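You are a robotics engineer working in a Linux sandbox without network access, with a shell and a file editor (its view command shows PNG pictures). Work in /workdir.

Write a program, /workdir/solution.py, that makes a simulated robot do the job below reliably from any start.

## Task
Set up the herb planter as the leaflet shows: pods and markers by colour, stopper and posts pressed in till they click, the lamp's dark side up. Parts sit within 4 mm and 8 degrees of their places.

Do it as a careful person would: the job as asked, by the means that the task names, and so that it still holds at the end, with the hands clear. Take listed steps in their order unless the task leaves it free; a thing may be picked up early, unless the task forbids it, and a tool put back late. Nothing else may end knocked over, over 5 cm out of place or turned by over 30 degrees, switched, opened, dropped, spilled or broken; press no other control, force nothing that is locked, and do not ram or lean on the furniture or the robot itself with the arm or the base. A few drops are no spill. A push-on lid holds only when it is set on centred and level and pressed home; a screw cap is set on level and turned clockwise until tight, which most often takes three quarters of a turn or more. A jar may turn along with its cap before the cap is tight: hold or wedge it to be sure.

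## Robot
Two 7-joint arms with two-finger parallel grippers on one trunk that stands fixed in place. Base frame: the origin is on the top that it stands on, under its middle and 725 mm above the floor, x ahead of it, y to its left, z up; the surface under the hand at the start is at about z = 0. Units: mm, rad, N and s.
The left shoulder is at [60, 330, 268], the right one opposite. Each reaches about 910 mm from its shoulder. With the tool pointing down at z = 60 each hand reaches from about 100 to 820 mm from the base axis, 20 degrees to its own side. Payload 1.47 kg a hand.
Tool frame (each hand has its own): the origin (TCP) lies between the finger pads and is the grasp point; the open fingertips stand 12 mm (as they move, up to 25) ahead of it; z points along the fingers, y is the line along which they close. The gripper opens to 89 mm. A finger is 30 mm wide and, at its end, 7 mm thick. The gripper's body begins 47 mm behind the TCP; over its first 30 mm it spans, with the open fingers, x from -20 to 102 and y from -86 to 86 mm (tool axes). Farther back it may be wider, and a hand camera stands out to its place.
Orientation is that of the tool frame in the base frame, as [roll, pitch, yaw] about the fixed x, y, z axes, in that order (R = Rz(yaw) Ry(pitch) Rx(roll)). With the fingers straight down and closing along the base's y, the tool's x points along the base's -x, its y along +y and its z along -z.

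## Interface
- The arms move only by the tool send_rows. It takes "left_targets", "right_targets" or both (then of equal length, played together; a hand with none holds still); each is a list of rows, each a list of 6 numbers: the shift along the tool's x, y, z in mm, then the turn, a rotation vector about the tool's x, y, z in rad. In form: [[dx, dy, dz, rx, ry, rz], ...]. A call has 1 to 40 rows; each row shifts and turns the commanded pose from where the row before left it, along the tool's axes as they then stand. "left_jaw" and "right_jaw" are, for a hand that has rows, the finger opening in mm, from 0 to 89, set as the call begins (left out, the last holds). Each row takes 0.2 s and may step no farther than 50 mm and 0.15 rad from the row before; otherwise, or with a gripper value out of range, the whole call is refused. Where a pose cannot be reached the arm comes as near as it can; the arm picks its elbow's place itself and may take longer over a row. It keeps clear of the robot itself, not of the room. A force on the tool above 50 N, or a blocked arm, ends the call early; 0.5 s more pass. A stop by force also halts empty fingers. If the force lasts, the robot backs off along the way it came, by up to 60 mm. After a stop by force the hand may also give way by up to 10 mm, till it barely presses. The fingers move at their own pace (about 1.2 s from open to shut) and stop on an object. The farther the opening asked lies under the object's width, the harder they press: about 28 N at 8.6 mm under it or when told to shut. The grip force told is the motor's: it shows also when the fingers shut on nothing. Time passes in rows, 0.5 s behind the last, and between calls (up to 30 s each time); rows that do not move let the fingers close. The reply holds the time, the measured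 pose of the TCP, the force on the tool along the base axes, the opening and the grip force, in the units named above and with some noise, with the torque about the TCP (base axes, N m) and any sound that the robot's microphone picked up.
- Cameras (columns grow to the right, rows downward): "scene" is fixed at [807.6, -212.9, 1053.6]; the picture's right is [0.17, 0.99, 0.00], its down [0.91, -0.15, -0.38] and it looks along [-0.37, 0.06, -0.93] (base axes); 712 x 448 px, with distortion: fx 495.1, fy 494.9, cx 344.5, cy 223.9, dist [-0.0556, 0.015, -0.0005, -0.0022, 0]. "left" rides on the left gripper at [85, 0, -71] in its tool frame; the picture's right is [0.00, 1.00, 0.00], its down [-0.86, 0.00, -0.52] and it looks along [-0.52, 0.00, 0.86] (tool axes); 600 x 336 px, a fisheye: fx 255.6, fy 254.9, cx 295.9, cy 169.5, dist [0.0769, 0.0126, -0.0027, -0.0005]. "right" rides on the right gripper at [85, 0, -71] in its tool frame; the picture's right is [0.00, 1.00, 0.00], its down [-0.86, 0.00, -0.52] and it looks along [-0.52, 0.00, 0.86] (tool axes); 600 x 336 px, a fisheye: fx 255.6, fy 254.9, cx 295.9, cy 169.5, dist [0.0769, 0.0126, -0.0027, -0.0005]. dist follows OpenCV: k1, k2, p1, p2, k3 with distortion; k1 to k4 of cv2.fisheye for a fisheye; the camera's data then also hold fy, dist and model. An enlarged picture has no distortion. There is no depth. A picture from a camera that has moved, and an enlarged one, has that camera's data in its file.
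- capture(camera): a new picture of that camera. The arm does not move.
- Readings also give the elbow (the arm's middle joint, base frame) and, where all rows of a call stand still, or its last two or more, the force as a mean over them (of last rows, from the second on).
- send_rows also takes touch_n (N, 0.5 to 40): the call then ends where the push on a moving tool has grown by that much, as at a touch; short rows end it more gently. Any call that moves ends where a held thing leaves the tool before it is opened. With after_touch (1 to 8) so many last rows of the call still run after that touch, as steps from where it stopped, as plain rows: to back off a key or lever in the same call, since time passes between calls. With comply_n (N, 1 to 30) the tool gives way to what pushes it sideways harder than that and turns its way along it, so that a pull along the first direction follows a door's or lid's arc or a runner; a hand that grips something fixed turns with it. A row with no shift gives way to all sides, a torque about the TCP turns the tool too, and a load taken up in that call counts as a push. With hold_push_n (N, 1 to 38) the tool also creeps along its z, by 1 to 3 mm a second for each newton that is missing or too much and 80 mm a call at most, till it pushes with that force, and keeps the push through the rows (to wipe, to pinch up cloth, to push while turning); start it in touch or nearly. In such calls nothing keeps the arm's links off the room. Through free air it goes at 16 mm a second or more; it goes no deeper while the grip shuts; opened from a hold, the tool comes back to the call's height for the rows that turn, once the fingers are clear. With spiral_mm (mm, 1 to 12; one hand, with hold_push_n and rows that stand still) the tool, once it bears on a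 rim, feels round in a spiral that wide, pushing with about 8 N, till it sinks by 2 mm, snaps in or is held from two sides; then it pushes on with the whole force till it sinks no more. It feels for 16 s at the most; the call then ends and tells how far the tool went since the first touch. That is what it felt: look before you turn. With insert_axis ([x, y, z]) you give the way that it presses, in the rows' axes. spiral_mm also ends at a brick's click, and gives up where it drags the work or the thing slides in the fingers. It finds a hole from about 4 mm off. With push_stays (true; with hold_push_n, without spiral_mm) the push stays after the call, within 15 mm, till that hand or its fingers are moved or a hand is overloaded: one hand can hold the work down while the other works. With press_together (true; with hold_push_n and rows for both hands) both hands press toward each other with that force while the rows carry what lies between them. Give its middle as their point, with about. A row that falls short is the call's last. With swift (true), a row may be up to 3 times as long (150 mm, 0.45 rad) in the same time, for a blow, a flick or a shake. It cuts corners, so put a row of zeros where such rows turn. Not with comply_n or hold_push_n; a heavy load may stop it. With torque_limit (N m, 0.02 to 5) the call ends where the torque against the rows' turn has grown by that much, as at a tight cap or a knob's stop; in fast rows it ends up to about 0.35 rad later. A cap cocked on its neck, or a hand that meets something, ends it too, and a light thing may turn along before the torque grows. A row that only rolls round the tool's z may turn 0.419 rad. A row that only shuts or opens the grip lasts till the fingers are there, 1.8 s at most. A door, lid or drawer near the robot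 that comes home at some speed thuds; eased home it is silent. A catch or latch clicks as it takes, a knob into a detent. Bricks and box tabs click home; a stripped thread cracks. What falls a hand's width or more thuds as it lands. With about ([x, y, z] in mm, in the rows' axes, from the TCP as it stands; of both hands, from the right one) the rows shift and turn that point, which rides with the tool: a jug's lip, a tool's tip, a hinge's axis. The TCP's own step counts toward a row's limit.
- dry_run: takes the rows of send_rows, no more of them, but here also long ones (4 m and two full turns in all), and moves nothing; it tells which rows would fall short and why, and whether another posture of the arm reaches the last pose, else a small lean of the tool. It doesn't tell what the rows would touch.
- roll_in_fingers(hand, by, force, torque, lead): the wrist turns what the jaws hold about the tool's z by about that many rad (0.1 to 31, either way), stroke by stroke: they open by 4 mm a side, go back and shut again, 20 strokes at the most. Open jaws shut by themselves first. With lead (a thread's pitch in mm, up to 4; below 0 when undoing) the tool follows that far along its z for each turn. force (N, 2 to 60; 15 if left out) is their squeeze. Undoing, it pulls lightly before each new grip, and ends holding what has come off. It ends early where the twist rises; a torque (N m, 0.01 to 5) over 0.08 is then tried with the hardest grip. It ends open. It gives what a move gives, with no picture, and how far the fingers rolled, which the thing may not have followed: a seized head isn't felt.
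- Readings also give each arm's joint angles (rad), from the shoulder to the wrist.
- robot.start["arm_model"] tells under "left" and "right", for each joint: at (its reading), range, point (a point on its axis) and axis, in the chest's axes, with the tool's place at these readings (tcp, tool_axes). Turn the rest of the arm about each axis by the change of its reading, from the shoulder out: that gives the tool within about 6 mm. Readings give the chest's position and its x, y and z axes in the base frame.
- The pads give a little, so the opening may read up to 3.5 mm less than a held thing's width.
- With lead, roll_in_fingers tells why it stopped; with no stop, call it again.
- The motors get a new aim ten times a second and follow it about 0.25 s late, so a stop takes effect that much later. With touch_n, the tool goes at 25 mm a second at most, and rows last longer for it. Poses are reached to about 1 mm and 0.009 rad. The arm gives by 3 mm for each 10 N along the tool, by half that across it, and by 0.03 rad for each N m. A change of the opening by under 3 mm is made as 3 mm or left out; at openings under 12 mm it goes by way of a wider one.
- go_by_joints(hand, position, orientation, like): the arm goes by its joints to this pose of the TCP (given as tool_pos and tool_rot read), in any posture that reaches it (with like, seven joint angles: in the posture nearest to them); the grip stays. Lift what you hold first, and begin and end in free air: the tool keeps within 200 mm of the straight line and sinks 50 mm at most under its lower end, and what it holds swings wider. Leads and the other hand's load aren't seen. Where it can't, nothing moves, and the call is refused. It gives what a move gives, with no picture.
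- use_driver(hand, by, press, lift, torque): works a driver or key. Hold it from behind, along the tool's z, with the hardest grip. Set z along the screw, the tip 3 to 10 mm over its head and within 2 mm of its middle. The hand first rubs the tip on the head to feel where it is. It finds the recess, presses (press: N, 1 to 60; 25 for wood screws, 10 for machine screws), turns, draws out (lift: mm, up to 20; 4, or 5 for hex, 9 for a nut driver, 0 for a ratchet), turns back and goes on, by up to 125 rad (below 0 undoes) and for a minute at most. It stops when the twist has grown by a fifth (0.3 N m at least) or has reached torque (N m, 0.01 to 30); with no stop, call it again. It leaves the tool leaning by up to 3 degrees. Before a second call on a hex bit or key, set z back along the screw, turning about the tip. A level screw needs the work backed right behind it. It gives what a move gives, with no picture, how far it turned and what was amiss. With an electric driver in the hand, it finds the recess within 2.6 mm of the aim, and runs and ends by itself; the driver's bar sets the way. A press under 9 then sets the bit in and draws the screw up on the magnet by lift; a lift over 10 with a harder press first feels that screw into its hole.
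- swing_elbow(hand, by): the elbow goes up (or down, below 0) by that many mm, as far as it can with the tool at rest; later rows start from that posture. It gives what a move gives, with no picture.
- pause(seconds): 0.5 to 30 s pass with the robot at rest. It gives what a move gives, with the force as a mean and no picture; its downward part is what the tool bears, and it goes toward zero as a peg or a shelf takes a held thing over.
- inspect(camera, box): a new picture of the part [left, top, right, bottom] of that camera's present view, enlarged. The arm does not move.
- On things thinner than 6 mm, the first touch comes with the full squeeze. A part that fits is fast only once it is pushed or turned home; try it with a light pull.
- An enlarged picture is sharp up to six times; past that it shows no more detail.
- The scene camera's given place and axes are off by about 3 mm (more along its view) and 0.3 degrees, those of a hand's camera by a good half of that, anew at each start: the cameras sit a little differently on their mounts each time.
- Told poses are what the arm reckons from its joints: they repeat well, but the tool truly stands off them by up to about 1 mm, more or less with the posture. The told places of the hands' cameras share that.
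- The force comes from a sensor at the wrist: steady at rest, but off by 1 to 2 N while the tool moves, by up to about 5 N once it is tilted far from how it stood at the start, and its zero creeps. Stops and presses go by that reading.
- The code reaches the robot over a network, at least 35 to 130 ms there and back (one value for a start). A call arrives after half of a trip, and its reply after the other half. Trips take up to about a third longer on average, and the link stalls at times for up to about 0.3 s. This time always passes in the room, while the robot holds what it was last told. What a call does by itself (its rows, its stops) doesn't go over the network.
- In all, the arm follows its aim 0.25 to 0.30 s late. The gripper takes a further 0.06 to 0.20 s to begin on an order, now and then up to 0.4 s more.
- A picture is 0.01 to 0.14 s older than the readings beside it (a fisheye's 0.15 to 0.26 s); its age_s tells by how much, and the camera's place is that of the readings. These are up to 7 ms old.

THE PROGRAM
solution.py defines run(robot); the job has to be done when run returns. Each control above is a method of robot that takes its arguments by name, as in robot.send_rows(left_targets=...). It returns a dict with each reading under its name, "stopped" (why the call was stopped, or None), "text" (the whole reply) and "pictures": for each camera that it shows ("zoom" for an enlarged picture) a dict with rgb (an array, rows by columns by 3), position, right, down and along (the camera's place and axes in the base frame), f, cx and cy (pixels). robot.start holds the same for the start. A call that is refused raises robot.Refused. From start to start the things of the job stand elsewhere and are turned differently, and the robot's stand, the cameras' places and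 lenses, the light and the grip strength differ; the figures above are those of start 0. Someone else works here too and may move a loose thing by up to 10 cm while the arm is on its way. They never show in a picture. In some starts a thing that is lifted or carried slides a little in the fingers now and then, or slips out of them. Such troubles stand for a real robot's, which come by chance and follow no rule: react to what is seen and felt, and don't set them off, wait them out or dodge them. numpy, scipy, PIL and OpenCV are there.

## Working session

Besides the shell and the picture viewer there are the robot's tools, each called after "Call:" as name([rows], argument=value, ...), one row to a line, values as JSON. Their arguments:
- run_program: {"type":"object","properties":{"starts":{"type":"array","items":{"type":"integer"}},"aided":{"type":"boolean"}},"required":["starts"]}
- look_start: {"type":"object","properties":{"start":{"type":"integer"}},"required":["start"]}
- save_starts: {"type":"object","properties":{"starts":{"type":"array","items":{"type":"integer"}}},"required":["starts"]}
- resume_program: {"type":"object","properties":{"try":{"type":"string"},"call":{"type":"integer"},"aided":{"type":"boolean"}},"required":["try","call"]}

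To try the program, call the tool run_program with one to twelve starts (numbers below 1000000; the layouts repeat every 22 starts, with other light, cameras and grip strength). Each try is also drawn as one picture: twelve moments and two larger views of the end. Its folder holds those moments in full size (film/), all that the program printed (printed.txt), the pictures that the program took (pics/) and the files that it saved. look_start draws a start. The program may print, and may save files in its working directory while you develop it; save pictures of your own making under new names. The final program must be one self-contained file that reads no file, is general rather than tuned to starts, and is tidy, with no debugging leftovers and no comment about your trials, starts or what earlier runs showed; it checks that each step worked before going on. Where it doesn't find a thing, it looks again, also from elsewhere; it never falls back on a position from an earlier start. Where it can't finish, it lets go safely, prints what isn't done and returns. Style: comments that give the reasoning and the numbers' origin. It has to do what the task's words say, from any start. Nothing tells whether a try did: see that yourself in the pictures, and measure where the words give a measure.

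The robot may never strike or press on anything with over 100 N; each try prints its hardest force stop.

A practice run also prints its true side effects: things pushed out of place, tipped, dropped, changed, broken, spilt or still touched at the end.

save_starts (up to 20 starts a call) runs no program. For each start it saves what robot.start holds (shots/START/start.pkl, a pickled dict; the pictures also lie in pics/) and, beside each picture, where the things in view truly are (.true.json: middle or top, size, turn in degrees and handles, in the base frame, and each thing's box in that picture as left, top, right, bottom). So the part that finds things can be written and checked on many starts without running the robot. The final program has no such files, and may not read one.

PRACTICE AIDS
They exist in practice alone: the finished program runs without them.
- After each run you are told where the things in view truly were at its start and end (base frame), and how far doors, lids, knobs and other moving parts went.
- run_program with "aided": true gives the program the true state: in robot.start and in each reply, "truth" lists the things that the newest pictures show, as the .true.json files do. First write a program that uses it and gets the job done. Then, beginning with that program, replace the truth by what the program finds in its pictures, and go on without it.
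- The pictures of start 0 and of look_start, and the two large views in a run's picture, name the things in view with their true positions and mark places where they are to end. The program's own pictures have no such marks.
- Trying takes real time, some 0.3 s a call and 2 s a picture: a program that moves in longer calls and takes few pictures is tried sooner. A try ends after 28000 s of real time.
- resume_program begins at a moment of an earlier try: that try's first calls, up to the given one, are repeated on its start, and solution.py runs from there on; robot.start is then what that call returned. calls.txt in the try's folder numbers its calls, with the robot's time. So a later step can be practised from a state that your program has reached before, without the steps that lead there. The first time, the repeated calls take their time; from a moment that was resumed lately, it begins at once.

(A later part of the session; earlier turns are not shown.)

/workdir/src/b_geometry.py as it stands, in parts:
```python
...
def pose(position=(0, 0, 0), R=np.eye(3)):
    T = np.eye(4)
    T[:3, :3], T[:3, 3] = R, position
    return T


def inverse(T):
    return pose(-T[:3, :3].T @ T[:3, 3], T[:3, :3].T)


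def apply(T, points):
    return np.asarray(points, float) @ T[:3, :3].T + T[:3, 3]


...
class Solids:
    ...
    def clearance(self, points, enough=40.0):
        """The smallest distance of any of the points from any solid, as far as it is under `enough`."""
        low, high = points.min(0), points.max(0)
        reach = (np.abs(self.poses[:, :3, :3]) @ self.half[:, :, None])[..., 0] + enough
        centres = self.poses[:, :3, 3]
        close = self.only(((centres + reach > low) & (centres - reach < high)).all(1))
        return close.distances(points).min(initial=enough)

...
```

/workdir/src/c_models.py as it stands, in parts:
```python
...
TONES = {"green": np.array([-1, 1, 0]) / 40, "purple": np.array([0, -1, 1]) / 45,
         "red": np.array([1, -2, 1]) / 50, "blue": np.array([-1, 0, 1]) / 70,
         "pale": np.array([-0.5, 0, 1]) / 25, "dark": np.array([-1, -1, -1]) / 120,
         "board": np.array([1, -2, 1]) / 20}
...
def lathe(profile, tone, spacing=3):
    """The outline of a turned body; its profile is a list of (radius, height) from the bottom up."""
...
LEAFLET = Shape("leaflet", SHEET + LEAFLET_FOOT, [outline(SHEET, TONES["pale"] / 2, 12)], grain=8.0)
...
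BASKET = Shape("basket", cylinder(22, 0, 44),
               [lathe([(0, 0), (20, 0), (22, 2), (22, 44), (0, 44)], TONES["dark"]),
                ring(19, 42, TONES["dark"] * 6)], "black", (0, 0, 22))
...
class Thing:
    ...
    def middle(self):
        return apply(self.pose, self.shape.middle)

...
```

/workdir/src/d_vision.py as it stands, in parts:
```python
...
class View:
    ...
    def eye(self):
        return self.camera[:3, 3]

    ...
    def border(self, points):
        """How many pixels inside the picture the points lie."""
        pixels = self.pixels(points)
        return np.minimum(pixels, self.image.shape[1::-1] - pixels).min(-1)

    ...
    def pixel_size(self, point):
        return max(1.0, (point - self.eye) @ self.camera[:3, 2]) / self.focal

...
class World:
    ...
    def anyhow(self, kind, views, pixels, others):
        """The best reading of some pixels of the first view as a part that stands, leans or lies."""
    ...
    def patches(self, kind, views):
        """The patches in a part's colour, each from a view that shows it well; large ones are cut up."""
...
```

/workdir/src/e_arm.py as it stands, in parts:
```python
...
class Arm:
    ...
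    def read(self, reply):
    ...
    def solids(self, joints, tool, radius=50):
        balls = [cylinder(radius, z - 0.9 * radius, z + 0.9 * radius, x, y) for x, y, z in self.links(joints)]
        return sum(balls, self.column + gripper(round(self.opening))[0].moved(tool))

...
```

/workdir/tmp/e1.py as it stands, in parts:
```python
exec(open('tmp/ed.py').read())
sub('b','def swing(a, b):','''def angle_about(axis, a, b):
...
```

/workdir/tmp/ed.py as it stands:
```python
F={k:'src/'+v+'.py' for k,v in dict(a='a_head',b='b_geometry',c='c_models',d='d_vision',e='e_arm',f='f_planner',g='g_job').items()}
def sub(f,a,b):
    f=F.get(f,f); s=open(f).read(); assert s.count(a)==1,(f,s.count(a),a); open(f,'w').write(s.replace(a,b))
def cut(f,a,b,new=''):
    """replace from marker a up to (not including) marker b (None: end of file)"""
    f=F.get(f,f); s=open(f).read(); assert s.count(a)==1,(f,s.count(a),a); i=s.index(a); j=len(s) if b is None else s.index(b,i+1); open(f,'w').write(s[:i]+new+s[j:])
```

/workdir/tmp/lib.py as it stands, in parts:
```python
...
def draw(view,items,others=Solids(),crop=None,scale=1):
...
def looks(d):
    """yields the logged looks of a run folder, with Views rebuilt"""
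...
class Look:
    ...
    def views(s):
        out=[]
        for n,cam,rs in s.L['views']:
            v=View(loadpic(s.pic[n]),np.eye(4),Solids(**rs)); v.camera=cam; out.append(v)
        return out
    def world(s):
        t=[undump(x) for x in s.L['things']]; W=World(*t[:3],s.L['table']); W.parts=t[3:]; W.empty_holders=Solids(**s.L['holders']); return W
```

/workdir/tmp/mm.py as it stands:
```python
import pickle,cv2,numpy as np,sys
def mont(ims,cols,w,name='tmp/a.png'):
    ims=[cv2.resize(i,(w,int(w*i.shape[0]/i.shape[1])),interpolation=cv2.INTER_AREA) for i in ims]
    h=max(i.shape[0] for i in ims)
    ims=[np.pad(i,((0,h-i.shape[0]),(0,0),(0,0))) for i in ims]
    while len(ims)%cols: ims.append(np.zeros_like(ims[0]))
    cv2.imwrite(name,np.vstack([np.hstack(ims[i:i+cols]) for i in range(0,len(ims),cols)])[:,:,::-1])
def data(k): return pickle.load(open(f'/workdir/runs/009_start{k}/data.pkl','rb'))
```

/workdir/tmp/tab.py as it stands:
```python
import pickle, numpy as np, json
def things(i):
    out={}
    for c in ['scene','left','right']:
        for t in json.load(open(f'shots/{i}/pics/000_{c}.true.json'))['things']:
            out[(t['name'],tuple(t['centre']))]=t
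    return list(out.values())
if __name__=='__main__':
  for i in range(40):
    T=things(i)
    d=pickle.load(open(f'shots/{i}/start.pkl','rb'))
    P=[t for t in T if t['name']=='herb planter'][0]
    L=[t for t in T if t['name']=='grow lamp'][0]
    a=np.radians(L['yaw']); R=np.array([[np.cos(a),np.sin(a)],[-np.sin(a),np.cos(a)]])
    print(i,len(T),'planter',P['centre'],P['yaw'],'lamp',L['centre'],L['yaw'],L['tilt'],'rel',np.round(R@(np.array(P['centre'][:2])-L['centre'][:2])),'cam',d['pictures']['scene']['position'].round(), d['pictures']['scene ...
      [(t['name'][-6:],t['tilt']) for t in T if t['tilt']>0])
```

```bash
cd /workdir && cat src/d_vision.py
```

```text
# ---------------------------------------------------------------------------------------- seeing

# How far a fit may move a pose (standard deviations along and about the three axes).
STANDING = np.array([30, 30, 0.03, 0.0003, 0.0003, 0.3])
LOOSE = np.array([30, 30, 2.0, 0.3, 0.3, 0.3])
FREE = np.array([30, 30, 30, 0.3, 0.3, 0.3])
UNMOVED = np.array([1.5, 1.5, 0.7, 0.002, 0.002, 0.01])


def camera_pose(picture):
    return pose(picture["position"], np.array([picture["right"], picture["down"], picture["along"]], float).T)


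class View:
    """An enlarged picture (these have no distortion), with the solids of the robot that hide parts of it."""

    def __init__(self, picture, mount_error, robot_solids):
        self.image = cv2.GaussianBlur(np.asarray(picture["rgb"], np.float32), (0, 0), 0.8)
        self.told = camera_pose(picture)
        self.camera = self.told @ mount_error
        self.focal, self.centre = picture["f"], np.array([picture["cx"], picture["cy"]])
        self.robot_solids = robot_solids

    @property
    def eye(self):
        return self.camera[:3, 3]

    def pixels(self, points):
        local = (points - self.eye) @ self.camera[:3, :3]
        return local[..., :2] * (self.focal / np.maximum(local[..., 2:], 1)) + self.centre

    def border(self, points):
        """How many pixels inside the picture the points lie."""
        pixels = self.pixels(points)
        return np.minimum(pixels, self.image.shape[1::-1] - pixels).min(-1)

    def at_height(self, pixels, z):
        rays = np.c_[(pixels - self.centre) / self.focal, np.ones(len(pixels))] @ self.camera[:3, :3].T
        return self.eye + rays * (z - self.eye[2]) / np.minimum(rays[:, 2:], -0.01)

    def pixel_size(self, point):
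        return max(1.0, (point - self.eye) @ self.camera[:3, 2]) / self.focal

    def colours(self, points):
        """The colours at a table of points."""
        return cv2.remap(self.image, self.pixels(points).astype(np.float32), None, cv2.INTER_LINEAR,
                         borderMode=cv2.BORDER_REPLICATE)

    def colours_when_shifted(self, points, shifts):
        """The same as [point, shift]. Searches spend their time here, hence the single precision."""
        points, shifts = (np.float32(v @ self.camera[:3, :3]).T for v in (points - self.eye, shifts))
        x, y, z = points[:, :, None] + np.ascontiguousarray(shifts)[:, None]
        scale, (cx, cy) = float(self.focal) / z, self.centre.tolist()
        return cv2.remap(self.image, x * scale + cx, y * scale + cy, cv2.INTER_NEAREST,
                         borderMode=cv2.BORDER_REPLICATE)

    def mask(self, colour):
        hsv = cv2.cvtColor(self.image / 255, cv2.COLOR_RGB2HSV)
        hsv[..., 0] = (hsv[..., 0] + 30) % 360 - 30
        return cv2.inRange(hsv, *np.array(COLOURS[colour], float).T) > 0

    def edges(self, shape, T, others):
        """The edge samples that show: their points, the directions out across them, and their tones."""
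        pixel = self.pixel_size(apply(T, shape.middle))
        near = shape.edges if T[2, 3] < PLANTER_TOP else shape.edges_on_planter
        edges = near if pixel < 0.55 else shape.edges_from_afar
        sight = unit(apply(inverse(T), self.eye) - edges[:, 0])
        facing = np.einsum("nij,nj->ni", edges[:, 3:5], sight)
        shown = np.where(edges[:, 4].any(1), (facing[:, 0] > 0) != (facing[:, 1] > 0), facing[:, 0] > 0.2)
        edges, sight = edges[shown], sight[shown]
        across = unit(np.cross(edges[:, 1], sight))
        across *= np.sign((across * edges[:, 2]).sum(1, keepdims=True))
        points = apply(T, edges[:, 0])
        # Other things are taken a little larger, so that their own edges are not mistaken for these.
        shown = (self.border(points) > 4) & ~(others + self.robot_solids).hide(points, self.eye, -3 * pixel)
        if len(shape.solids.half) > 1:
            shown &= ~shape.solids.moved(T).hide(points, self.eye, shrink=1.1)
        return points[shown], across[shown] @ T[:3, :3].T, edges[shown, 5:].transpose(0, 2, 1)

    def offsets(self, shape, T, others, reach):
        """Looks across each edge sample for its step in tone, up to `reach` mm or 3 pixels away.

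        Gives the samples' points and directions, how far out the step lies, how clear it is (0 to 1),
        and how exact such an offset is.
        """
        points, across, tones = self.edges(shape, T, others)
        pixel = self.pixel_size(apply(T, shape.middle))
        noise = max(0.35, 0.7 * pixel)
        if len(points) == 0:
            return points, across, np.zeros(0), np.zeros(0), noise
        step = 0.7 * pixel
        reach = max(reach, 3 * pixel)
        count = int(reach / step) + 3
        out = np.arange(-count, count + 1) * step
        profile = self.colours(points[:, None] + out[:, None] * across[:, None]) @ tones
        drop = (profile[:, :-4] - profile[:, 4:]).max(2)
        before, here, after, out = drop[:, :-2], drop[:, 1:-1], drop[:, 2:], out[3:-3]
        clear = np.clip(here, 0, 1.5) * ((here >= before) & (here > after))
        best = np.arange(len(points)), (clear * (1 - 0.5 * (out / reach) ** 2)).argmax(1)
        bend = np.minimum(before[best] - 2 * here[best] + after[best], -1e-6)
        offset = out[best[1]] + step * np.clip(0.5 * (before[best] - after[best]) / bend, -0.5, 0.5)
        return points, across, offset, np.clip(1.25 * clear[best] - 0.25, 0, 1), noise

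    def agreement(self, shape, T, known):
        """The share of the edges found at pose T; those that only tell of the `known` direction do not count."""
        _, across, offsets, clear, _ = self.offsets(shape, T, Solids(), 2.0)
        weights = np.minimum(1, 3 - 3 * (across @ known) ** 2)
        return weights @ (clear * np.exp(-0.5 * (offsets / 0.9) ** 2)) / (weights.sum() + 0.5)


class Fit(Thing):
    """A shape's pose, moved from a guess until its edges lie on those in the views.

    `freedom` holds the guess's standard deviations, in the axes and about the origin of `frame`.
    Afterwards `share` is the part of the edges that was found, and `evidence` adds up found less
    missing samples, so that of two poses the one that explains more of the picture wins.
    """

    def __init__(self, shape, guess, views, others, freedom, frame=None, reach=5.0):
        frame = pose(apply(guess, shape.middle)) if frame is None else frame
        axes, change = frame[:3, :3], np.zeros(6)
        super().__init__(shape, guess)
        for reach in np.geomspace(reach, 1.5, 5):
            rows, offsets, clear, noise = [], [], [], []
            for view in views:
                points, across, *found = view.offsets(shape, self.pose, others, reach)
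                arms = apply(inverse(frame), points) - change[:3]
                rows.append(np.c_[across @ axes, np.cross(arms, across @ axes), np.ones(len(points))])
                for pile, values in zip((offsets, clear, noise), found):
                    pile.append(np.broadcast_to(values, len(points)))
            rows, offsets, clear, noise = (np.concatenate(pile) for pile in (rows, offsets, clear, noise))
            # Blur and light swell an outline a little; a seventh unknown keeps that from passing for nearness.
            step = robust_step(rows, offsets, clear / noise ** 2, np.maximum(noise, reach / 4),
                               [*freedom, 0.2], np.r_[change, 0])
            change += step[:6]
            self.pose = frame @ pose(change[:3], turn(change[3:])) @ inverse(frame) @ guess
        found = clear * np.exp(-0.5 * ((offsets - rows @ step) / (1.5 * noise)) ** 2)
        self.samples = len(found)
        self.share, self.evidence = found.sum() / max(len(found), 12), (found - 0.5).sum()
        # A cylinder's outline is much the same either way up, so a fallen pose has to be clearly better.
        self.merit = self.evidence - (0.04 * self.samples + 3) * max(0.0, self.tilt - 0.6)


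def robust_step(rows, offsets, weights, scale, freedom, change):
    """A least squares step in which offsets far beyond `scale` count little."""
    step, prior = np.zeros(len(change)), 1 / np.asarray(freedom) ** 2
    for widen in (3, 1.5, 1, 1):
        # Neighbouring samples share their errors, so about four of them count as one.
        w = weights / 4 / (1 + ((offsets - rows @ step) / (2 * widen * scale)) ** 2) ** 2
        step = np.linalg.solve((rows.T * w) @ rows + np.diag(prior), rows.T @ (w * offsets) - prior * change)
    return step


def best_shift(shape, T, shifts, view, others):
    """Tries pose T at each of the shifts, by the step in tone across some of its edge samples."""
    points, across, tones = view.edges(shape, T, others)
    if len(points) < 8:
        return -np.inf, T
    some = np.linspace(0, len(points) - 1, min(len(points), 48)).astype(int)
    probe = 0.8 * shape.grain * across[some]
    inside, outside = (view.colours_when_shifted(points[some] + side * probe, shifts) for side in (-1, 1))
    steps = (inside - outside) @ tones[some].astype(np.float32)
    scores = np.tanh(0.7 * np.maximum(steps[..., 0], steps[..., 1])).mean(0)
    return scores.max(), shifted(T, shifts[scores.argmax()])


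def best_fit(shape, guesses, views, others, freedom, count=4, frame=None):
    """Fits the best few of the (score, pose) guesses and keeps the one with the most evidence."""
    guesses = sorted(guesses, key=lambda guess: -guess[0])[:count]
    fits = [Fit(shape, T, views, others, freedom, frame, 2 * shape.grain) for _, T in guesses]
    return max(fits, key=lambda fit: fit.merit)


def find_in_fingers(kind, T, pads, view):
    """The pose of a part that was last at T. Its weight can draw it down along the pads or turn it about them."""
    closing = pads[:3, 1]
    down = unit(closing * closing[2] - Z)

    def slid(way, by):
        return shifted(pads @ pose(R=turn(by * Y)) @ inverse(pads) @ T, way * down)

    def worth(change):
        """One picture leaves much open, so a change has to show the more clearly the larger it is."""
        way, by = change
        doubt = 0.1 * (way > 0) + 0.004 * way + 0.1 * (abs(by) > 0.02) + 0.5 * abs(by)
        return view.agreement(kind, slid(way, by), closing) - doubt

    turns = np.arange(-20, 21) * 0.015
    guess = slid(*max(itertools.product(np.arange(0, 21, 1.5), turns[::1 if kind.size[2] > 60 else 2]), key=worth))
    return Fit(kind, guess, [view], Solids(), [0.3, 0.2, 0.4, 0.003, 0.01, 0.003], pads, 2)


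def find_in_seat(kind, home, views, others):
    """The pose of a part that has been put at `home`: there, unless a raised or tipped pose fits clearly better."""
    there = Fit(kind, home, views, others, [1.0, 1.0, 0.7, 0.015, 0.015, 0.03])
    pivot = home @ pose(12 * Z)
    tipped = [pivot @ pose(-12 * Z, turn(lean)) for lean in radial(around(6), min(0.2, 12 / kind.size.max()))]
    guesses = [(0, T) for T in tipped + [shifted(home, z * Z) for z in (0, 5, 10, 15, 25)]]
    other = best_fit(kind, guesses, views, others, [0.7, 0.7, 3, 0.1, 0.1, 0.2], len(guesses), pivot)
    return other if other.share > there.share + 0.15 else there


def turns_about_z(shape, R=np.eye(3), span=2 * np.pi):
    """R turned about the vertical in steps that move the shape's ends by about two grains."""
    if shape.is_round and abs(R[2, 2]) > 0.99:
        return [R]
    count = int(np.ceil(span * shape.size.max() / 2 / (2.5 * shape.grain)))
    return [turn(a * Z) @ R for a in np.arange(count) * span / count]


def blobs(view, mask, spacing):
    """The pixels of each patch of a mask, thinned out to about `spacing` mm."""
    count, labels, stats, middles = cv2.connectedComponentsWithStats(
        cv2.dilate(mask.astype(np.uint8), np.ones((5, 5), np.uint8)))
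    for label in range(1, count):
        left, top, width, height, area = stats[label]
        step = spacing / view.pixel_size(view.at_height(middles[[label]], 40)[0])
        grid = np.mgrid[left:left + width - 1:step, top:top + height - 1:step].reshape(2, -1).T
        grid = grid[labels[grid[:, 1].round().astype(int), grid[:, 0].round().astype(int)] == label]
        if len(grid) >= 6 and area > 50:
            yield grid


def find_planter(view):
    seeds = [view.at_height(pixels, BOARD_TOP + PLANTER_TOP) for pixels in blobs(view, view.mask("pale"), 6)]
    seeds = [places[(places[:, 0] > 0) & (norm(places, axis=1) < 1000)] for places in seeds]
    guesses = [best_shift(PLANTER, pose(places.mean(0) - R @ PLANTER.spot, R), places - places.mean(0), view, Solids())
               for places in seeds if len(places) > 150 for R in turns_about_z(PLANTER)]
    return best_fit(PLANTER, guesses, [view], Solids(), STANDING, 8) if guesses else None


def find_around(shape, centre, reach, turns, view, others):
    """Looks for a large thing at all places within `reach` of a point."""
    steps = np.arange(-reach, reach + 1, shape.grain)
    shifts = np.array(list(itertools.product(steps, steps, [0.0])))
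    guesses = [best_shift(shape, pose(centre, R), shifts, view, others) for R in turns]
    return best_fit(shape, guesses, [view], others, STANDING)


def calibrate(views, planter, others, camera_freedom, planter_freedom):
    """How a camera sits on its mount, and the planter's pose, from views of the planter."""
    change, start = np.zeros(12), planter
    for reach in (12, 8, 5, 3, 2, 1.5, 1.5):
        mount_error = pose(change[:3], turn(change[3:6]))
        planter = pose(start[:3, 3] + change[6:9], turn(change[9:]) @ start[:3, :3])
        rows, offsets, weights = [], [], []
        for view in views:
            view.camera = view.told @ mount_error
            points, across, offset, clear, noise = view.offsets(PLANTER, planter, others, reach)
            axes = view.camera[:3, :3]
            rows.append(np.c_[-across @ axes, -np.cross(points - view.eye, across) @ axes,
                              across, np.cross(points - planter[:3, 3], across)])
            offsets.append(offset)
            weights.append(clear / noise ** 2)
        change += robust_step(*map(np.concatenate, (rows, offsets, weights)), reach / 4,
                              np.r_[camera_freedom, planter_freedom], change)
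    return mount_error, planter


KIT = {LAMP: 1, BASKET: 3, **dict.fromkeys(PODS.values(), 1), STOPPER: 1, **dict.fromkeys(MARKERS.values(), 1),
       DOME: 3, POST: 2}
TABLE = box((-1500, 1500), (-1500, 1500), (-200, 0))
MAST = cylinder(62, 0, 210) + cylinder(30, 210, 1000)
SURE, LIKELY, DOUBTFUL = 0.75, 0.5, 0.4  # shares of a part's edges that have to be found


class World:
    """What is known to stand on the table."""

    def __init__(self, planter, board, leaflet, table_outline):
        self.planter, self.board, self.leaflet, self.table_outline = planter, board, leaflet, table_outline
        self.parts, self.empty_holders = [], Solids()
        self.vanished = []  # parts that were not where they should have been
        self.dropped = set()  # kinds of which one has left the fingers, and may now lie anywhere

    def solids(self, *without):
        things = [self.planter, self.leaflet, *self.parts]
        return sum((thing.solids for thing in things if thing not in without), self.empty_holders + MAST)

    def missing(self, kind):
        return KIT[kind] - sum(part.kind is kind for part in self.parts)

    def forget(self, part):
        self.parts.remove(part)
        self.vanished.append(part)

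    def move_planter(self, T):
        self.planter.pose = T
        for part in self.parts:
            if part.seat:
                part.pose = part.seat.pose

    def on_table(self, points, margin):
        corners = self.table_outline
        inward = unit(np.cross(Z, np.roll(corners, -1, 0) - corners))
        return (points @ inward.T - (corners * inward).sum(1)).min(1) > margin

    def work_area(self):
        """Points 30 mm apart, just above the board and the table round it."""
        places = np.array(list(itertools.product(range(0, 1001, 30), range(-900, 901, 30), [30.0])))
        return places[self.on_table(places, -30) & (self.board.margin(places) > -260)]

    def places(self, kind, view, pixels, height):
        """The points that the pixels show, if they lie at this height above whatever a part can rest on."""
        places = view.at_height(pixels, height)
        for support in [self.board] + [self.planter] * (kind in self.dropped):
            higher = view.at_height(pixels, height + support.pose[2, 3] + support.shape.size[2])
            places = np.where(support.margin(higher)[:, None] > 0, higher, places)
        return places

    def guesses(self, shape, R, view, pixels, others, level=True):
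        """For each turn of R about the vertical, the best of the places where the pixels could show the shape."""
        height = shape.spot @ R[2] - (shape.points @ R[2]).min()
        if level:
            places = self.places(shape.bare, view, pixels, height)
        else:
            places = view.at_height(pixels, height)
            places = places[np.abs(self.board.margin(places) + 15) < 25]
        if len(places) == 0:
            return []
        middle = places[np.argmin(norm(places - places.mean(0), axis=1))]
        return [best_shift(shape, pose(middle - R @ shape.spot, R), places - middle, view, others)
                for R in turns_about_z(shape, R, np.pi if R[2, 2] > 0.99 else 2 * np.pi)]

    def standing(self, kind, views, pixels, others):
        shape = kind.with_holder
        return best_fit(shape, self.guesses(shape, np.eye(3), views[0], pixels, others), views, others, STANDING)

    def anyhow(self, kind, views, pixels, others):
        """The best reading of some pixels of the first view as a part that stands, leans or lies."""
        standing = self.standing(kind, views, pixels, others)
        squat = kind.with_holder is kind
        if not squat and kind not in self.dropped:  # any long edge would pass for a lying post
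            return standing
        tilts = (0, np.pi / 2, np.pi) if squat else (0,) if kind is LAMP else (np.pi / 2,)
        guesses = [guess for tilt in tilts for guess in self.guesses(kind, turn(tilt * X), views[0], pixels, others)]
        if squat:  # half on the board, half on the table
            guesses += self.guesses(kind, turn(0.38 * X), views[0], pixels, others, level=False)
        loose = best_fit(kind, guesses, views, others, LOOSE, 10)
        nearly_standing = loose.tilt < 0.15 and abs(loose.middle[2] - standing.middle[2]) < 4
        return standing if standing.merit > loose.merit - (20 if nearly_standing else 4) else loose

    def unexplained(self, kind, view, pixels, others):
        """Those of the pixels that lie over the table, in reach, and do not show a known thing."""
        places = self.places(kind, view, pixels, kind.spot[2] - kind.with_holder.points[:, 2].min())
        keep = self.on_table(places, -60) & (norm(places, axis=1) < 1150)
        keep[keep] = ~(others + view.robot_solids).hide(places[keep], view.eye, shrink=-3.0)
        return pixels[keep]

    def patches(self, kind, views):
        """The patches in a part's colour, each from a view that shows it well; large ones are cut up."""
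        for view in views:
            for pixels in blobs(view, view.mask(kind.colour), kind.grain):
                pixels = self.unexplained(kind, view, pixels, self.solids())
                if len(pixels) < 6:
                    continue
                places = view.at_height(pixels, BOARD_TOP + kind.spot[2]) - (kind.spot - kind.middle)
                central = view.border(places) >= np.max([other.border(places) for other in views], 0)
                cells = (places - places.min(0))[:, :2] // max(90, kind.size[0]) @ [1, 100]
                for cell in np.unique(cells[central]):
                    yield view, pixels[cells == cell]

    def search(self, views, disproved=()):
        """Adds the missing parts that the views show: first those that surely stand, then the others."""
        for read, enough in ((self.standing, SURE), (self.anyhow, LIKELY)):
            for kind in filter(self.missing, KIT):
                found = [(read(kind, [view], pixels, self.solids()), view, pixels)
                         for view, pixels in self.patches(kind, views)]
                while found and self.missing(kind):
                    found.sort(key=lambda entry: entry[0].merit + 0.2 * entry[0].samples)  # half hidden ones last
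                    part, view, pixels = found.pop()
                    if (part.share < enough or part.samples < 24 + 12 * min(part.tilt, 1)
                            or any(old.kind is kind and norm(old.middle - part.middle) < 10 for old in disproved)):
                        continue
                    if self.solids().clearance(apply(part.pose, 0.8 * kind.points + 0.2 * kind.middle)) > 0:
                        self.parts.append(part)
                        rest = self.unexplained(kind, view, pixels, self.solids())
                        if len(rest) >= 6:
                            found.append((read(kind, [view], rest, self.solids()), view, rest))

    def update(self, whole, tiles, held):
        """Follows the planter if it has moved, drops the parts that are gone and seeks the missing ones."""
        planter, others = self.planter, self.solids(self.planter)
        if Fit(PLANTER, planter.pose, tiles, others, UNMOVED).share < SURE:
            found = find_around(PLANTER, planter.pose[:3, 3], 130, turns_about_z(PLANTER), whole, Solids())
            if found.merit > Fit(PLANTER, planter.pose, [whole], Solids(), UNMOVED).merit + 5:
                self.move_planter(found.pose)
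        for part in [part for part in self.parts if not part.seat and part not in held]:
            found = Fit(part.shape, part.pose, tiles, self.solids(part), UNMOVED)
            if found.samples >= 24 and found.share < LIKELY:
                self.parts.remove(part)
        self.search(tiles, disproved=self.vanished)


def find_world(view):
    """The planter, the board under it, the leaflet behind that, and the table's outline; None if unsure."""
    planter = find_planter(view)
    if planter is None or planter.share < LIKELY:
        return None
    board = find_around(BOARD, planter.middle * [1, 1, 0], 200, turns_about_z(BOARD, span=np.pi), view, planter.solids)
    if board.pose[:3, 1] @ board.middle > 0:
        board.pose = board.pose @ pose(R=turn(np.pi * Z))  # its y now points to the robot's side
    turns = [board.pose[:3, :3] @ turn(a * Z) @ turn(LEAFLET_SLOPE * X) for a in np.arange(-0.6, 0.61, 0.05)]
    leaflet = find_around(LEAFLET, apply(board.pose, [0, 220, 0]), 250, turns, view, planter.solids)
    wood = cv2.morphologyEx(view.mask("wood").astype(np.uint8), cv2.MORPH_OPEN, np.ones((5, 5), np.uint8))
    contour = max(cv2.findContours(wood, cv2.RETR_EXTERNAL, cv2.CHAIN_APPROX_SIMPLE)[0], key=cv2.contourArea)
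    hull = cv2.convexHull(view.at_height(contour[:, 0], 0)[:, :2].astype(np.float32))[:, 0]
    return World(planter, board, leaflet, np.c_[hull, np.zeros(len(hull))])


def read_leaflet(leaflet, view):
    """The herbs' colours, counted from the stopper, in the panel "from above" at the sheet's lower right."""
    panel = np.stack(np.meshgrid(np.arange(10, 200.0), np.arange(20, 85.0), [0.0]), -1)[:, :, 0]
    picture = view.colours(apply(leaflet.pose, panel))
    hue, saturation, brightness = cv2.split(cv2.cvtColor(picture / np.percentile(picture, 80, (0, 1)).astype(np.float32),
                                                         cv2.COLOR_RGB2HSV))  # with the paper taken as white
    along = {}
    for colour in ("blue", *HERBS):
        low, high = COLOURS[colour][0]
        shown = ((hue - low) % 360 < high - low) & (saturation > 0.15) & (brightness > 0.5)
        if shown.sum() < 60:  # each disc covers about 300 square mm
            return None
        along[colour] = np.median(panel[shown, 0])
    return sorted(HERBS, key=lambda herb: abs(along[herb] - along["blue"]))
```

```bash
cd /workdir && grep sweep runs/014_start17/log.txt | cut -c1-45 | head -30; sed -n '90,125p' tmp/lib.py; sed -n '/^def draw/,/^def why/p' tmp/lib.py | grep "^def"
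```

```text
58 86s sweep [450. -90. 30.] basket e6 tilt 2
63 93s sweep [390. 60. 30.] basket e6 tilt 22
72 108s sweep [ 240. -120. 30.] basket e6 til
79 117s sweep [210. 30. 30.] basket e6 tilt 2
84 124s sweep [510. 270. 30.] basket e6 tilt 
92 135s sweep [ 570. -300. 30.] basket e6 til
96 141s sweep [240. -30. 30.] basket e6 tilt 
100 146s sweep [660. 0. 30.] basket e6 tilt 2
105 153s sweep [420. 0. 30.] basket e6 tilt 2
109 160s sweep [330. 270. 30.] basket e6 tilt
119 174s sweep [ 330. -390. 30.] basket e6 ti
213 288s sweep [ 450. -120. 30.] dome e3 tilt
218 296s sweep [390. 60. 30.] dome e3 tilt 38
222 301s sweep [240. -30. 30.] dome e3 tilt 3
231 318s sweep [ 240. -180. 30.] dome e3 tilt
241 334s sweep [210. 90. 30.] dome e3 tilt 38
250 349s sweep [510. 270. 30.] dome e3 tilt 3
257 360s sweep [210. -90. 30.] dome e3 tilt 3
266 373s sweep [ 510. -300. 30.] dome e3 tilt
270 379s sweep [660. -90. 30.] dome e3 tilt 3
278 391s sweep [660. 360. 30.] dome e3 tilt 3
286 403s sweep [240. 120. 30.] dome e3 tilt 3
292 409s sweep [ 660. -390. 30.] dome e3 tilt
298 416s sweep [300. 330. 30.] dome e3 tilt 3
315 435s sweep [ 450. -120. 30.] dome e3 tilt
320 442s sweep [390. 60. 30.] dome e3 tilt 38
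324 448s sweep [240. -30. 30.] dome e3 tilt 3
333 464s sweep [ 240. -180. 30.] dome e3 tilt
343 481s sweep [210. 90. 30.] dome e3 tilt 38
352 494s sweep [510. 270. 30.] dome e3 tilt 3
SH={s.name:s for s in [PLANTER,BOARD,LEAFLET,*KIT]}
def undump(t): return Thing(SH[t[0]].with_holder if t[1] else SH[t[0]],t[2])
class Look:
    def __init__(s,L,pic): s.L,s.pic,s.tag,s.n=L,pic,L['tag'],L['views'][0][0]; s.fits=[undump(t) for t in L['fits']]; s.truth=L['truth']
    def views(s):
        out=[]
        for n,cam,rs in s.L['views']:
            v=View(loadpic(s.pic[n]),np.eye(4),Solids(**rs)); v.camera=cam; out.append(v)
        return out
    def world(s):
        t=[undump(x) for x in s.L['things']]; W=World(*t[:3],s.L['table']); W.parts=t[3:]; W.empty_holders=Solids(**s.L['holders']); return W
def draw(view,items,others=Solids(),crop=None,scale=1):
def tune(make,params,cases,freedom,iters=4,reach=2.0):
def loadpic(f):
def undist(p):
def report(W,truth):
def wire(im,view,solids,col=(0,0,255),scale=1):
def why(P,a,T,op):
```

```bash
cd /workdir && cat > tmp/u9.py <<'E'
from lib import *
L=looks('runs/014_start17'); c=np.array([324.,-125,22]); ims=[]
for l in L:
    if l.tag in('sweep','again','survey') and l.n<300:
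        for v in l.views():
            if v.border(c[None])[0]>20 and (l.tag=='sweep' or v.pixel_size(c)<1.2):
                print(l.tag,l.n,v.eye.round(),v.pixel_size(c)); ims.append(draw(v,[],crop=(c,70)))
mont(ims[:8],4,380,'tmp/o.png')
E
python3 tmp/u9.py; cat src/c_models.py
```

```text
survey 46 [ 679.    1. 1037.] 0.9037250623658012
survey 46 [ 679.    1. 1037.] 0.8961403911913172
sweep 58 [ 492. -161.  315.] 0.6487379145588811
sweep 63 [390. 144. 315.] 0.8159499130031308
sweep 72 [ 325. -119.  317.] 0.5229641414767977
sweep 79 [126.  29. 317.] 0.7258871702445089
sweep 96 [312.  12. 315.] 0.592858266329103
sweep 105 [378.  72. 315.] 0.6978947881921491
again 201 [ 679.    1. 1037.] 0.9044209492208057
again 201 [ 679.    1. 1037.] 0.8969768395836043
sweep 213 [ 492. -192.  210.] 0.7463254994741094
sweep 218 [390. 144. 210.] 0.924196443116593
sweep 222 [312.  13. 315.] 0.594344890628465
sweep 231 [ 325. -178.  317.] 0.5205561168232764
sweep 257 [126. -91. 317.] 0.7285481961384739
sweep 266 [ 583. -341.  210.] 1.0573331539612512
sweep 292 [ 744. -389.  210.] 1.2056314093998621
# ---------------------------------------------------------------------------------------- the things

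# A tone weighs red, green and blue so that a clear step from a thing to what lies round it comes to 1.
# The board is about (215, 145, 100) and the table (200, 150, 75); the coloured tones sum to zero, so
# that shadows and white things hardly count.
TONES = {"green": np.array([-1, 1, 0]) / 40, "purple": np.array([0, -1, 1]) / 45,
         "red": np.array([1, -2, 1]) / 50, "blue": np.array([-1, 0, 1]) / 70,
         "pale": np.array([-0.5, 0, 1]) / 25, "dark": np.array([-1, -1, -1]) / 120,
         "board": np.array([1, -2, 1]) / 20}
PALE_OR_DARK = np.array([TONES["pale"], TONES["dark"]]) * 2.5  # metal mirrors whatever lies round it

# Where to look for a thing: ranges of hue (degrees), saturation and brightness (both 0 to 1).
COLOURS = {"green": ((90, 170), (0.3, 1), (0.2, 1)), "purple": ((255, 315), (0.3, 1), (0.25, 1)),
           "red": ((-15, 11), (0.5, 1), (0.45, 1)), "blue": ((195, 235), (0.5, 1), (0.4, 1)),
           "navy": ((200, 260), (0.3, 1), (0.1, 0.6)), "black": ((-30, 330), (0, 1), (0, 0.22)),
           "pale": ((-30, 330), (0, 0.33), (0.45, 1)), "wood": ((12, 50), (0.35, 0.85), (0.45, 1))}


def edge(point, along, outward, face, other_face, tone):
    """Edge samples as [sample, item, axis]. A sample shows if just one of its two faces is turned to the
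    camera; a mark drawn on a surface has one face only. Of a pair of tones, either will do."""
    tones = np.broadcast_to(tone, (2, 3))
    return np.stack(np.broadcast_arrays(point, along, outward, face, other_face, *tones), 1).astype(float)


def radial(angles, r, z=0.0):
    return np.stack([r * np.cos(angles), r * np.sin(angles), np.full(len(angles), z)], 1)


def ring(r, z, tone, face=(0, 1), other_face=(0, 0), outward=(1, 0), at=(0, 0)):
    """A round edge, with a sample every 3 mm; directions are given as (radial, axial)."""
    a = around(max(12, int(2 * r)))
    return edge(radial(a, r, z) + [*at, 0], radial(a + np.pi / 2, 1), radial(a, *outward),
                radial(a, *face), radial(a, *other_face), tone)


def lathe(profile, tone, spacing=3):
    """The outline of a turned body; its profile is a list of (radius, height) from the bottom up."""
    profile = np.array(profile, float)
    steps = np.diff(profile, axis=0)
    faces = unit(steps[:, ::-1] * [1, -1])
    edges = [ring(r, z, tone, below, above, below + above)
             for (r, z), below, above in zip(profile[1:], faces, faces[1:])]
    a, half_facet = around(36), np.pi / 36
    for start, step, face in zip(profile, steps, faces):
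        count = int(step[1] / spacing)
        for share in (np.arange(count) + 0.5) / max(count, 1):
            edges.append(edge(radial(a, *(start + share * step)), radial(a, *unit(step)), radial(a, *face),
                              radial(a - half_facet, *face), radial(a + half_facet, *face), tone))
    return np.vstack(edges)


def outline(block, tone, spacing):
    """The outline of a box. One without height is a patch drawn on a level surface."""
    middle, half, edges = block.poses[0, :3, 3], block.half[0], []
    for (a, b, along), sign_a, sign_b in itertools.product(((X, Z, Y), (Y, Z, X), (X, Y, Z)), (-1, 1), (-1, 1)):
        count = int(2 * half @ along / spacing)
        shares = np.linspace(-1, 1, 2 * count + 1)[1::2, None]
        points = middle + half * (sign_a * a + sign_b * b + shares * along)
        if half[2] > 0:
            edges.append(edge(points, along, sign_a * a + sign_b * b, sign_a * a, sign_b * b, tone))
        elif sign_b > 0:
            edges.append(edge(points, along, sign_a * a, Z, 0 * Z, tone))
    return np.vstack(edges)


class Shape:
    """What a thing looks like. Its origin is the middle of its underside.

    `spot` is a point that shows in `colour`, `grain` the step of a search for it. A part that stands in
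    a holder has a second shape, `with_holder`.
    """

    def __init__(self, name, solids, edges, colour=None, spot=(0, 0, 0), grain=3.0):
        self.name, self.solids = name, solids
        self.edges = self.edges_from_afar = self.edges_on_planter = np.vstack(edges)
        self.colour, self.spot, self.grain = colour, np.array(spot, float), grain
        self.points = np.vstack(solids.surfaces(2.5 * grain))
        self.size = np.ptp(self.points, axis=0)
        self.middle = self.points.min(0) + self.size / 2
        self.is_round = solids.is_round.all()
        self.holder, self.with_holder, self.bare = Solids(), self, self

    def held_by(self, holder, edges=(), above=0.0):
        self.holder = holder
        shown = self.edges[self.edges[:, 0, 2] >= above]
        self.with_holder = Shape(self.name, self.solids + holder, [shown, *edges], self.colour, self.spot, self.grain)
        self.with_holder.bare, self.with_holder.middle = self, self.middle
        return self


def in_brass_ring(shape, radius):
    profile = [(0, 0), (radius, 0), (radius, 20), (0, 20)]
    return shape.held_by(cylinder(radius, 0, 20), [lathe(profile, [-TONES["board"], TONES["dark"] * 2.5])], above=22)


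def pod(colour):
    tone = TONES[colour]
    edges = [lathe([(0, 0), (16, 0), (18, 2), (18, 37)], TONES["dark"]),
             lathe([(17.8, 38), (17.8, 46), (17, 48), (0, 48)], tone),
             ring(17.8, 38, tone, face=(1, 0), outward=(0, -1)), ring(5, 48, -tone)]
    return Shape(colour + " pod", cylinder(18, 0, 48), edges, colour, (0, 0, 44))


def marker(colour):
    plate = box((-16, 16), (-3, 3), (60, 80))
    edges = [outline(box((-15.7, 15.7), (-2.3, 2.3), (60.3, 79.7)), TONES[colour], 3),  # its edges are rounded
             lathe([(0, 0), (2, 0), (2.9, 1), (2.9, 58)], TONES[colour])]
    return in_brass_ring(Shape(colour + " marker", plate + cylinder(3, 0, 60), edges, colour, (0, 0, 70), 2.0), 8.7)


# All sizes are measured in enlarged pictures. The planter's x runs along it, its y to its back.
BOARD_TOP, PLANTER_TOP = 12.0, 60.0
WELLS = [(-70, -12), (0, -12), (70, -12)]
MARKER_HOLES = [(-35, 30), (35, 30), (105, 30)]
POST_HOLES = [(-134, 22), (134, 22)]
FILLER = (-128, -22)
HOLES = [(at, r) for places, r in ((WELLS, 22.7), (MARKER_HOLES, 3.5), (POST_HOLES, 8.3), ([FILLER], 11.2))
         for at in places]
HERBS = ("green", "purple", "red")

PLANTER = Shape("planter", box((-150, 150), (-45, 45), (0, PLANTER_TOP)),
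                [outline(box((-150, 150), (-45, 45), (30, PLANTER_TOP)), TONES["pale"] / 1.5, 10),
                 *[ring(r, PLANTER_TOP, TONES["dark"] * 1.5, at=at) for at, r in HOLES]],
                "pale", (0, 28, PLANTER_TOP), 6.0)
BOARD_BOX = box((-340, 340), (-150, 150), (0, BOARD_TOP))
BOARD = Shape("board", BOARD_BOX, [outline(BOARD_BOX, TONES["board"], 15)], grain=10.0)
SHEET = box((-210, 210), (10, 309), (-2, 0))
LEAFLET_SLOPE = np.pi / 3
LEAFLET_FOOT = box((-210, 210), (0, 190), (0, 6)).moved(pose(R=turn(-LEAFLET_SLOPE * X)))
LEAFLET = Shape("leaflet", SHEET + LEAFLET_FOOT, [outline(SHEET, TONES["pale"] / 2, 12)], grain=8.0)
PATCH = Shape("patch of the table", cylinder(110, 0, 30), [np.zeros((0, 7, 3))], grain=12.0)  # fills a hand's view

BASKET = Shape("basket", cylinder(22, 0, 44),
               [lathe([(0, 0), (20, 0), (22, 2), (22, 44), (0, 44)], TONES["dark"]),
                ring(19, 42, TONES["dark"] * 6)], "black", (0, 0, 22))
PODS = {colour: pod(colour) for colour in HERBS}
DOME_PROFILE = [(0, 0), (25.7, 0), (25.7, 33), (22.5, 37), (0, 37)]
DOME = Shape("dome", cylinder(26, 0, 37),
             [lathe(DOME_PROFILE, TONES["pale"] * 3),
              lathe([(0, 0), (23.2, 0), (23.2, 34), (0, 34)], TONES["pale"] * 2)], "pale", (0, 0, 30))
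# From afar the two faces of its clear wall blur into one outline; against the white planter it looks grey.
DOME.edges_from_afar = lathe([(0, 0), (24.1, 0), (24.1, 33), (22, 36), (0, 36)], TONES["pale"] * 1.5)
DOME.edges_on_planter = lathe(DOME_PROFILE, [TONES["pale"] * 3, TONES["dark"] * 5])
MARKERS = {colour: marker(colour) for colour in HERBS}
STOPPER = Shape("stopper", cylinder(15, 10, 20) + cylinder(11, 0, 10),
                [lathe([(0, 10), (15, 10), (15, 18), (13, 20), (0, 20)], TONES["blue"]),
                 lathe([(0, 0), (10, 0), (11, 1), (11, 9)], TONES["blue"])], "blue", (0, 0, 15))
POST = in_brass_ring(Shape("post", cylinder(8, 0, 120) + cylinder(4.9, 120, 134),
                           [lathe([(0, 0), (7, 0), (8, 1), (8, 120), (0, 120)], PALE_OR_DARK, 7),
                            lathe([(4.9, 124), (4.9, 132), (3.3, 134), (0, 134)], PALE_OR_DARK),
                            ring(8, 120, TONES["pale"] * 2)], "pale", (0, 0, 124), 2.5), 14)
LAMP_BOX = box((-148, 148), (-18, 18), (0, 12.5))
LAMP = Shape("lamp", LAMP_BOX,
             [outline(LAMP_BOX, TONES["pale"] / 1.5, 8),
              outline(box((-110, 110), (-11.9, 11.9), (13, 13)), TONES["dark"] / 2, 5),
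              *[ring(5.4, 12.5, TONES["dark"] * 1.5, at=(x, 0)) for x, _ in POST_HOLES]],
             "navy", (0, 0, 13), 4.0).held_by(box((-97, -83), (-30, 30), (-40, 0)) + box((83, 97), (-30, 30), (-40, 0)))


class Thing:
    """A shape at a pose; `seat` is its place on the planter once it has been put there."""

    def __init__(self, shape, T):
        self.shape, self.pose, self.seat = shape, T, None

    @property
    def kind(self):
        return self.shape.bare

    @property
    def middle(self):
        return apply(self.pose, self.shape.middle)

    @property
    def solids(self):
        return self.shape.solids.moved(self.pose)

    @property
    def tilt(self):
        return angle(self.pose[:3, 2], Z)

    def margin(self, points):
        """How far inside its outline the points lie, seen from above."""
        return (self.shape.size[:2] / 2 - np.abs(apply(inverse(self.pose), points)[..., :2])).min(-1)
```

View /workdir/tmp/o.png

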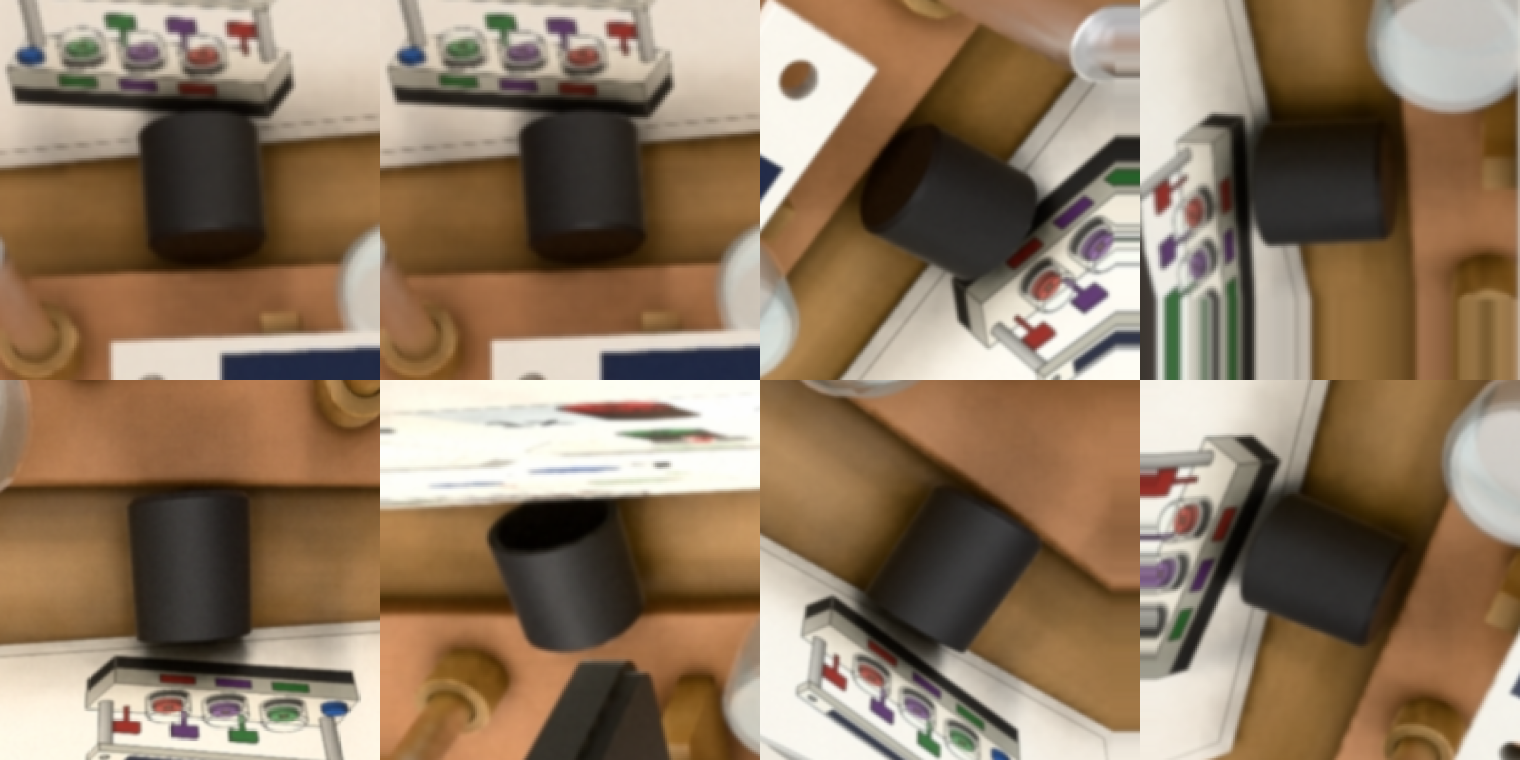

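```bash
cd /workdir && cat > tmp/u9.py <<'E'
from lib import *
L=looks('runs/014_start17'); c=np.array([324.,-125,22]); ims=[]
for l in L:
    if l.n in(46,58,72,201):
        W=l.world()
        for v in l.views():
            if v.border(c[None])[0]>20 and (l.tag=='sweep' or v.pixel_size(c)<1.2):
                for vv,px in W.patches(BASKET,[v]):
                    f=W.anyhow(BASKET,[v],px,W.solids())
                    print(l.n,len(px),f.middle.round(),f.pose[:3,2].round(2),round(f.share,2),f.samples,W.solids().clearance(apply(f.pose,.8*BASKET.points+.2*BASKET.middle)))
                ims.append(draw(v,[(LEAFLET,W.leaflet.pose),(BASKET,f.pose)],crop=(c,90))); break
print(apply(inverse(W.board.pose),W.leaflet.pose[:3,3]), apply(inverse(W.leaflet.pose),c))
mont(ims[:8],4,380,'tmp/o.png')
E
python3 tmp/u9.py
```

```text
46 268 [ 313. -118.   22.] [-0.04 -1.   -0.  ] 0.32 49 -0.8883859421891909
46 39 [ 334. -272.   29.] [ 0.25 -0.54  0.8 ] 0.35 87 -8.844415404959854
58 246 [ 332. -122.   22.] [-0.04 -1.   -0.08] 0.36 70 8.601131981325574
72 226 [ 297. -127.   22.] [-1.   -0.07  0.05] 0.22 33 -1.9101716080076825
201 266 [ 325. -125.   22.] [-0.99 -0.06 -0.1 ] 0.49 71 0.6234293781244308
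[-33.9 197.1   0. ] [-91.69  11.44  24.19]
```

View /workdir/tmp/o.png

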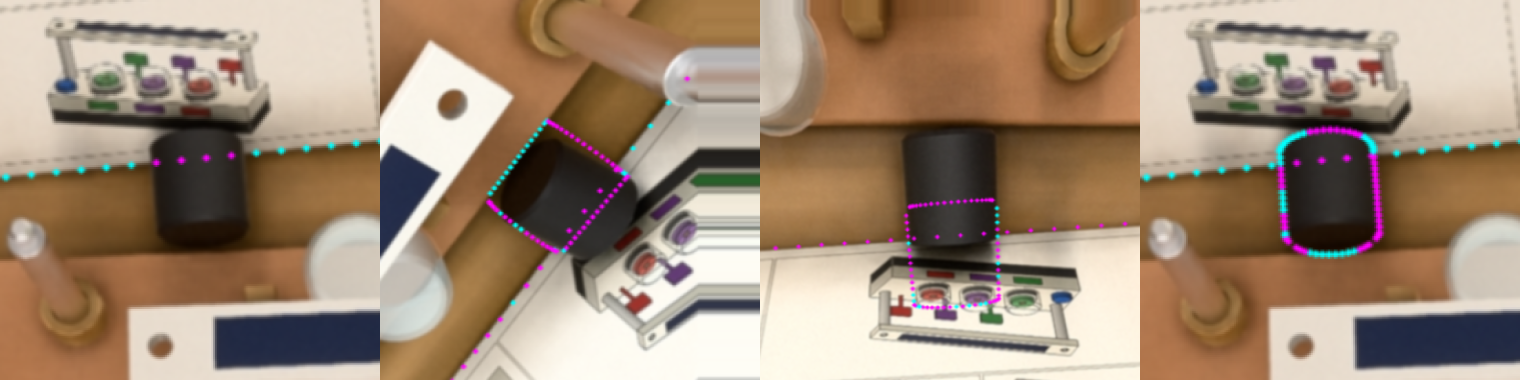

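```bash
cd /workdir && cat tmp/t4.py; python3 - <<'E'
exec(open('tmp/ed.py').read())
sub('c','''[lathe([(0, 0), (20, 0), (22, 2), (22, 44), (0, 44)], TONES["dark"]),''','''[lathe([(0, 0), (20, 0), (22, 2), (22, 44), (0, 44)], DARK_OR_GREY),''')
sub('c','''# Where to look for a thing''','''DARK_OR_GREY = np.array([TONES["dark"], TONES["blue"] * 2])  # wood in deep shadow is still brown

# Where to look for a thing''')
sub('c','''round it

DARK_OR''','''round it
DARK_OR''')
E
python3 tmp/u9.py
```

```text
from lib import *
from tab import things
ims=[];bc=[]
for k in (0,1,3,4,9,14,16,17,18,19,20,21):
    fs=sorted(glob.glob(f'runs/009_start{k}/pics/*.png')); sc=loadpic([f for f in fs if 'scene' in f][1])
    tiles=[p for p in map(loadpic,[f for f in fs if 'zoom' in f][:12]) if p['rgb'].shape[1]==712]
    truth=things(k); t0=time.time()
    ov=View(undist(sc),np.eye(4),Solids()); V=[View(p,np.eye(4),Solids()) for p in tiles]
    Pt=true_pose([t for t in truth if t['name']=='herb planter'][0])
    E,_=calibrate([ov]+V,Pt,Solids(),[3,3,5]+[.005]*3,[.1]*3+[.001]*3)
    W=find_world(ov); t1=time.time()
    W.search(V,())
    print(k,report(W,truth),np.diff([t0,t1,time.time()]).round(1))
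    for t in truth:
        if 'post' in t['name'] and min([norm(p.middle-t['centre']) for p in W.parts])>5:
            T=true_pose(t); v=max(V,key=lambda v:v.border(T[:3,3])); f=Fit(POST.with_holder,T,[v],W.planter.solids,STANDING); u=v.pixels(apply(f.pose,POST.spot)).astype(int)
            print('   true post',f.share,f.samples,v.mask('pale')[u[1]-12:u[1]+12,u[0]-12:u[0]+12].sum(),v.border(apply(f.pose,POST.spot)))
    W.parts=[p for p in W.parts if p.kind is not POST]
    F=sorted([W.standing(POST,[v],px,W.solids()) for v,px in W.patches(POST,V)],key=lambda f:-f.merit)
    print('      ',[(int(apply(inverse(W.board.pose),f.middle)[0]),round(float(f.share),2),f.samples) for f in F if f.samples>24][:6])
    ims.append(draw(ov,[(t.shape,t.pose) for t in W.parts+[W.board]])); bc.append([[ov]+V,W.board.pose,W.solids()])
    pickle.dump(dict(leaflet=W.leaflet.pose,board=W.board.pose,table=W.table_outline),open(f'tmp/fix{k}.pkl','wb'))
mont(ims,3,640)
46 268 [ 324. -120.   22.] [-0.95 -0.1  -0.29] 0.6 67 1.5416936792898814
46 39 [ 334. -274.   29.] [ 0.26 -0.5   0.83] 0.37 88 -8.534337523120412
58 246 [ 324. -120.   22.] [-0.99 -0.05 -0.14] 0.63 71 -0.4221269623149908
72 226 [ 299. -126.   22.] [-1.   -0.02  0.07] 0.28 34 -2.283950900308006
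201 266 [ 325. -125.   22.] [-1.   -0.07 -0.07] 0.63 70 0.13569424718484716
[-33.9 197.1   0. ] [-91.69  11.44  24.19]
```

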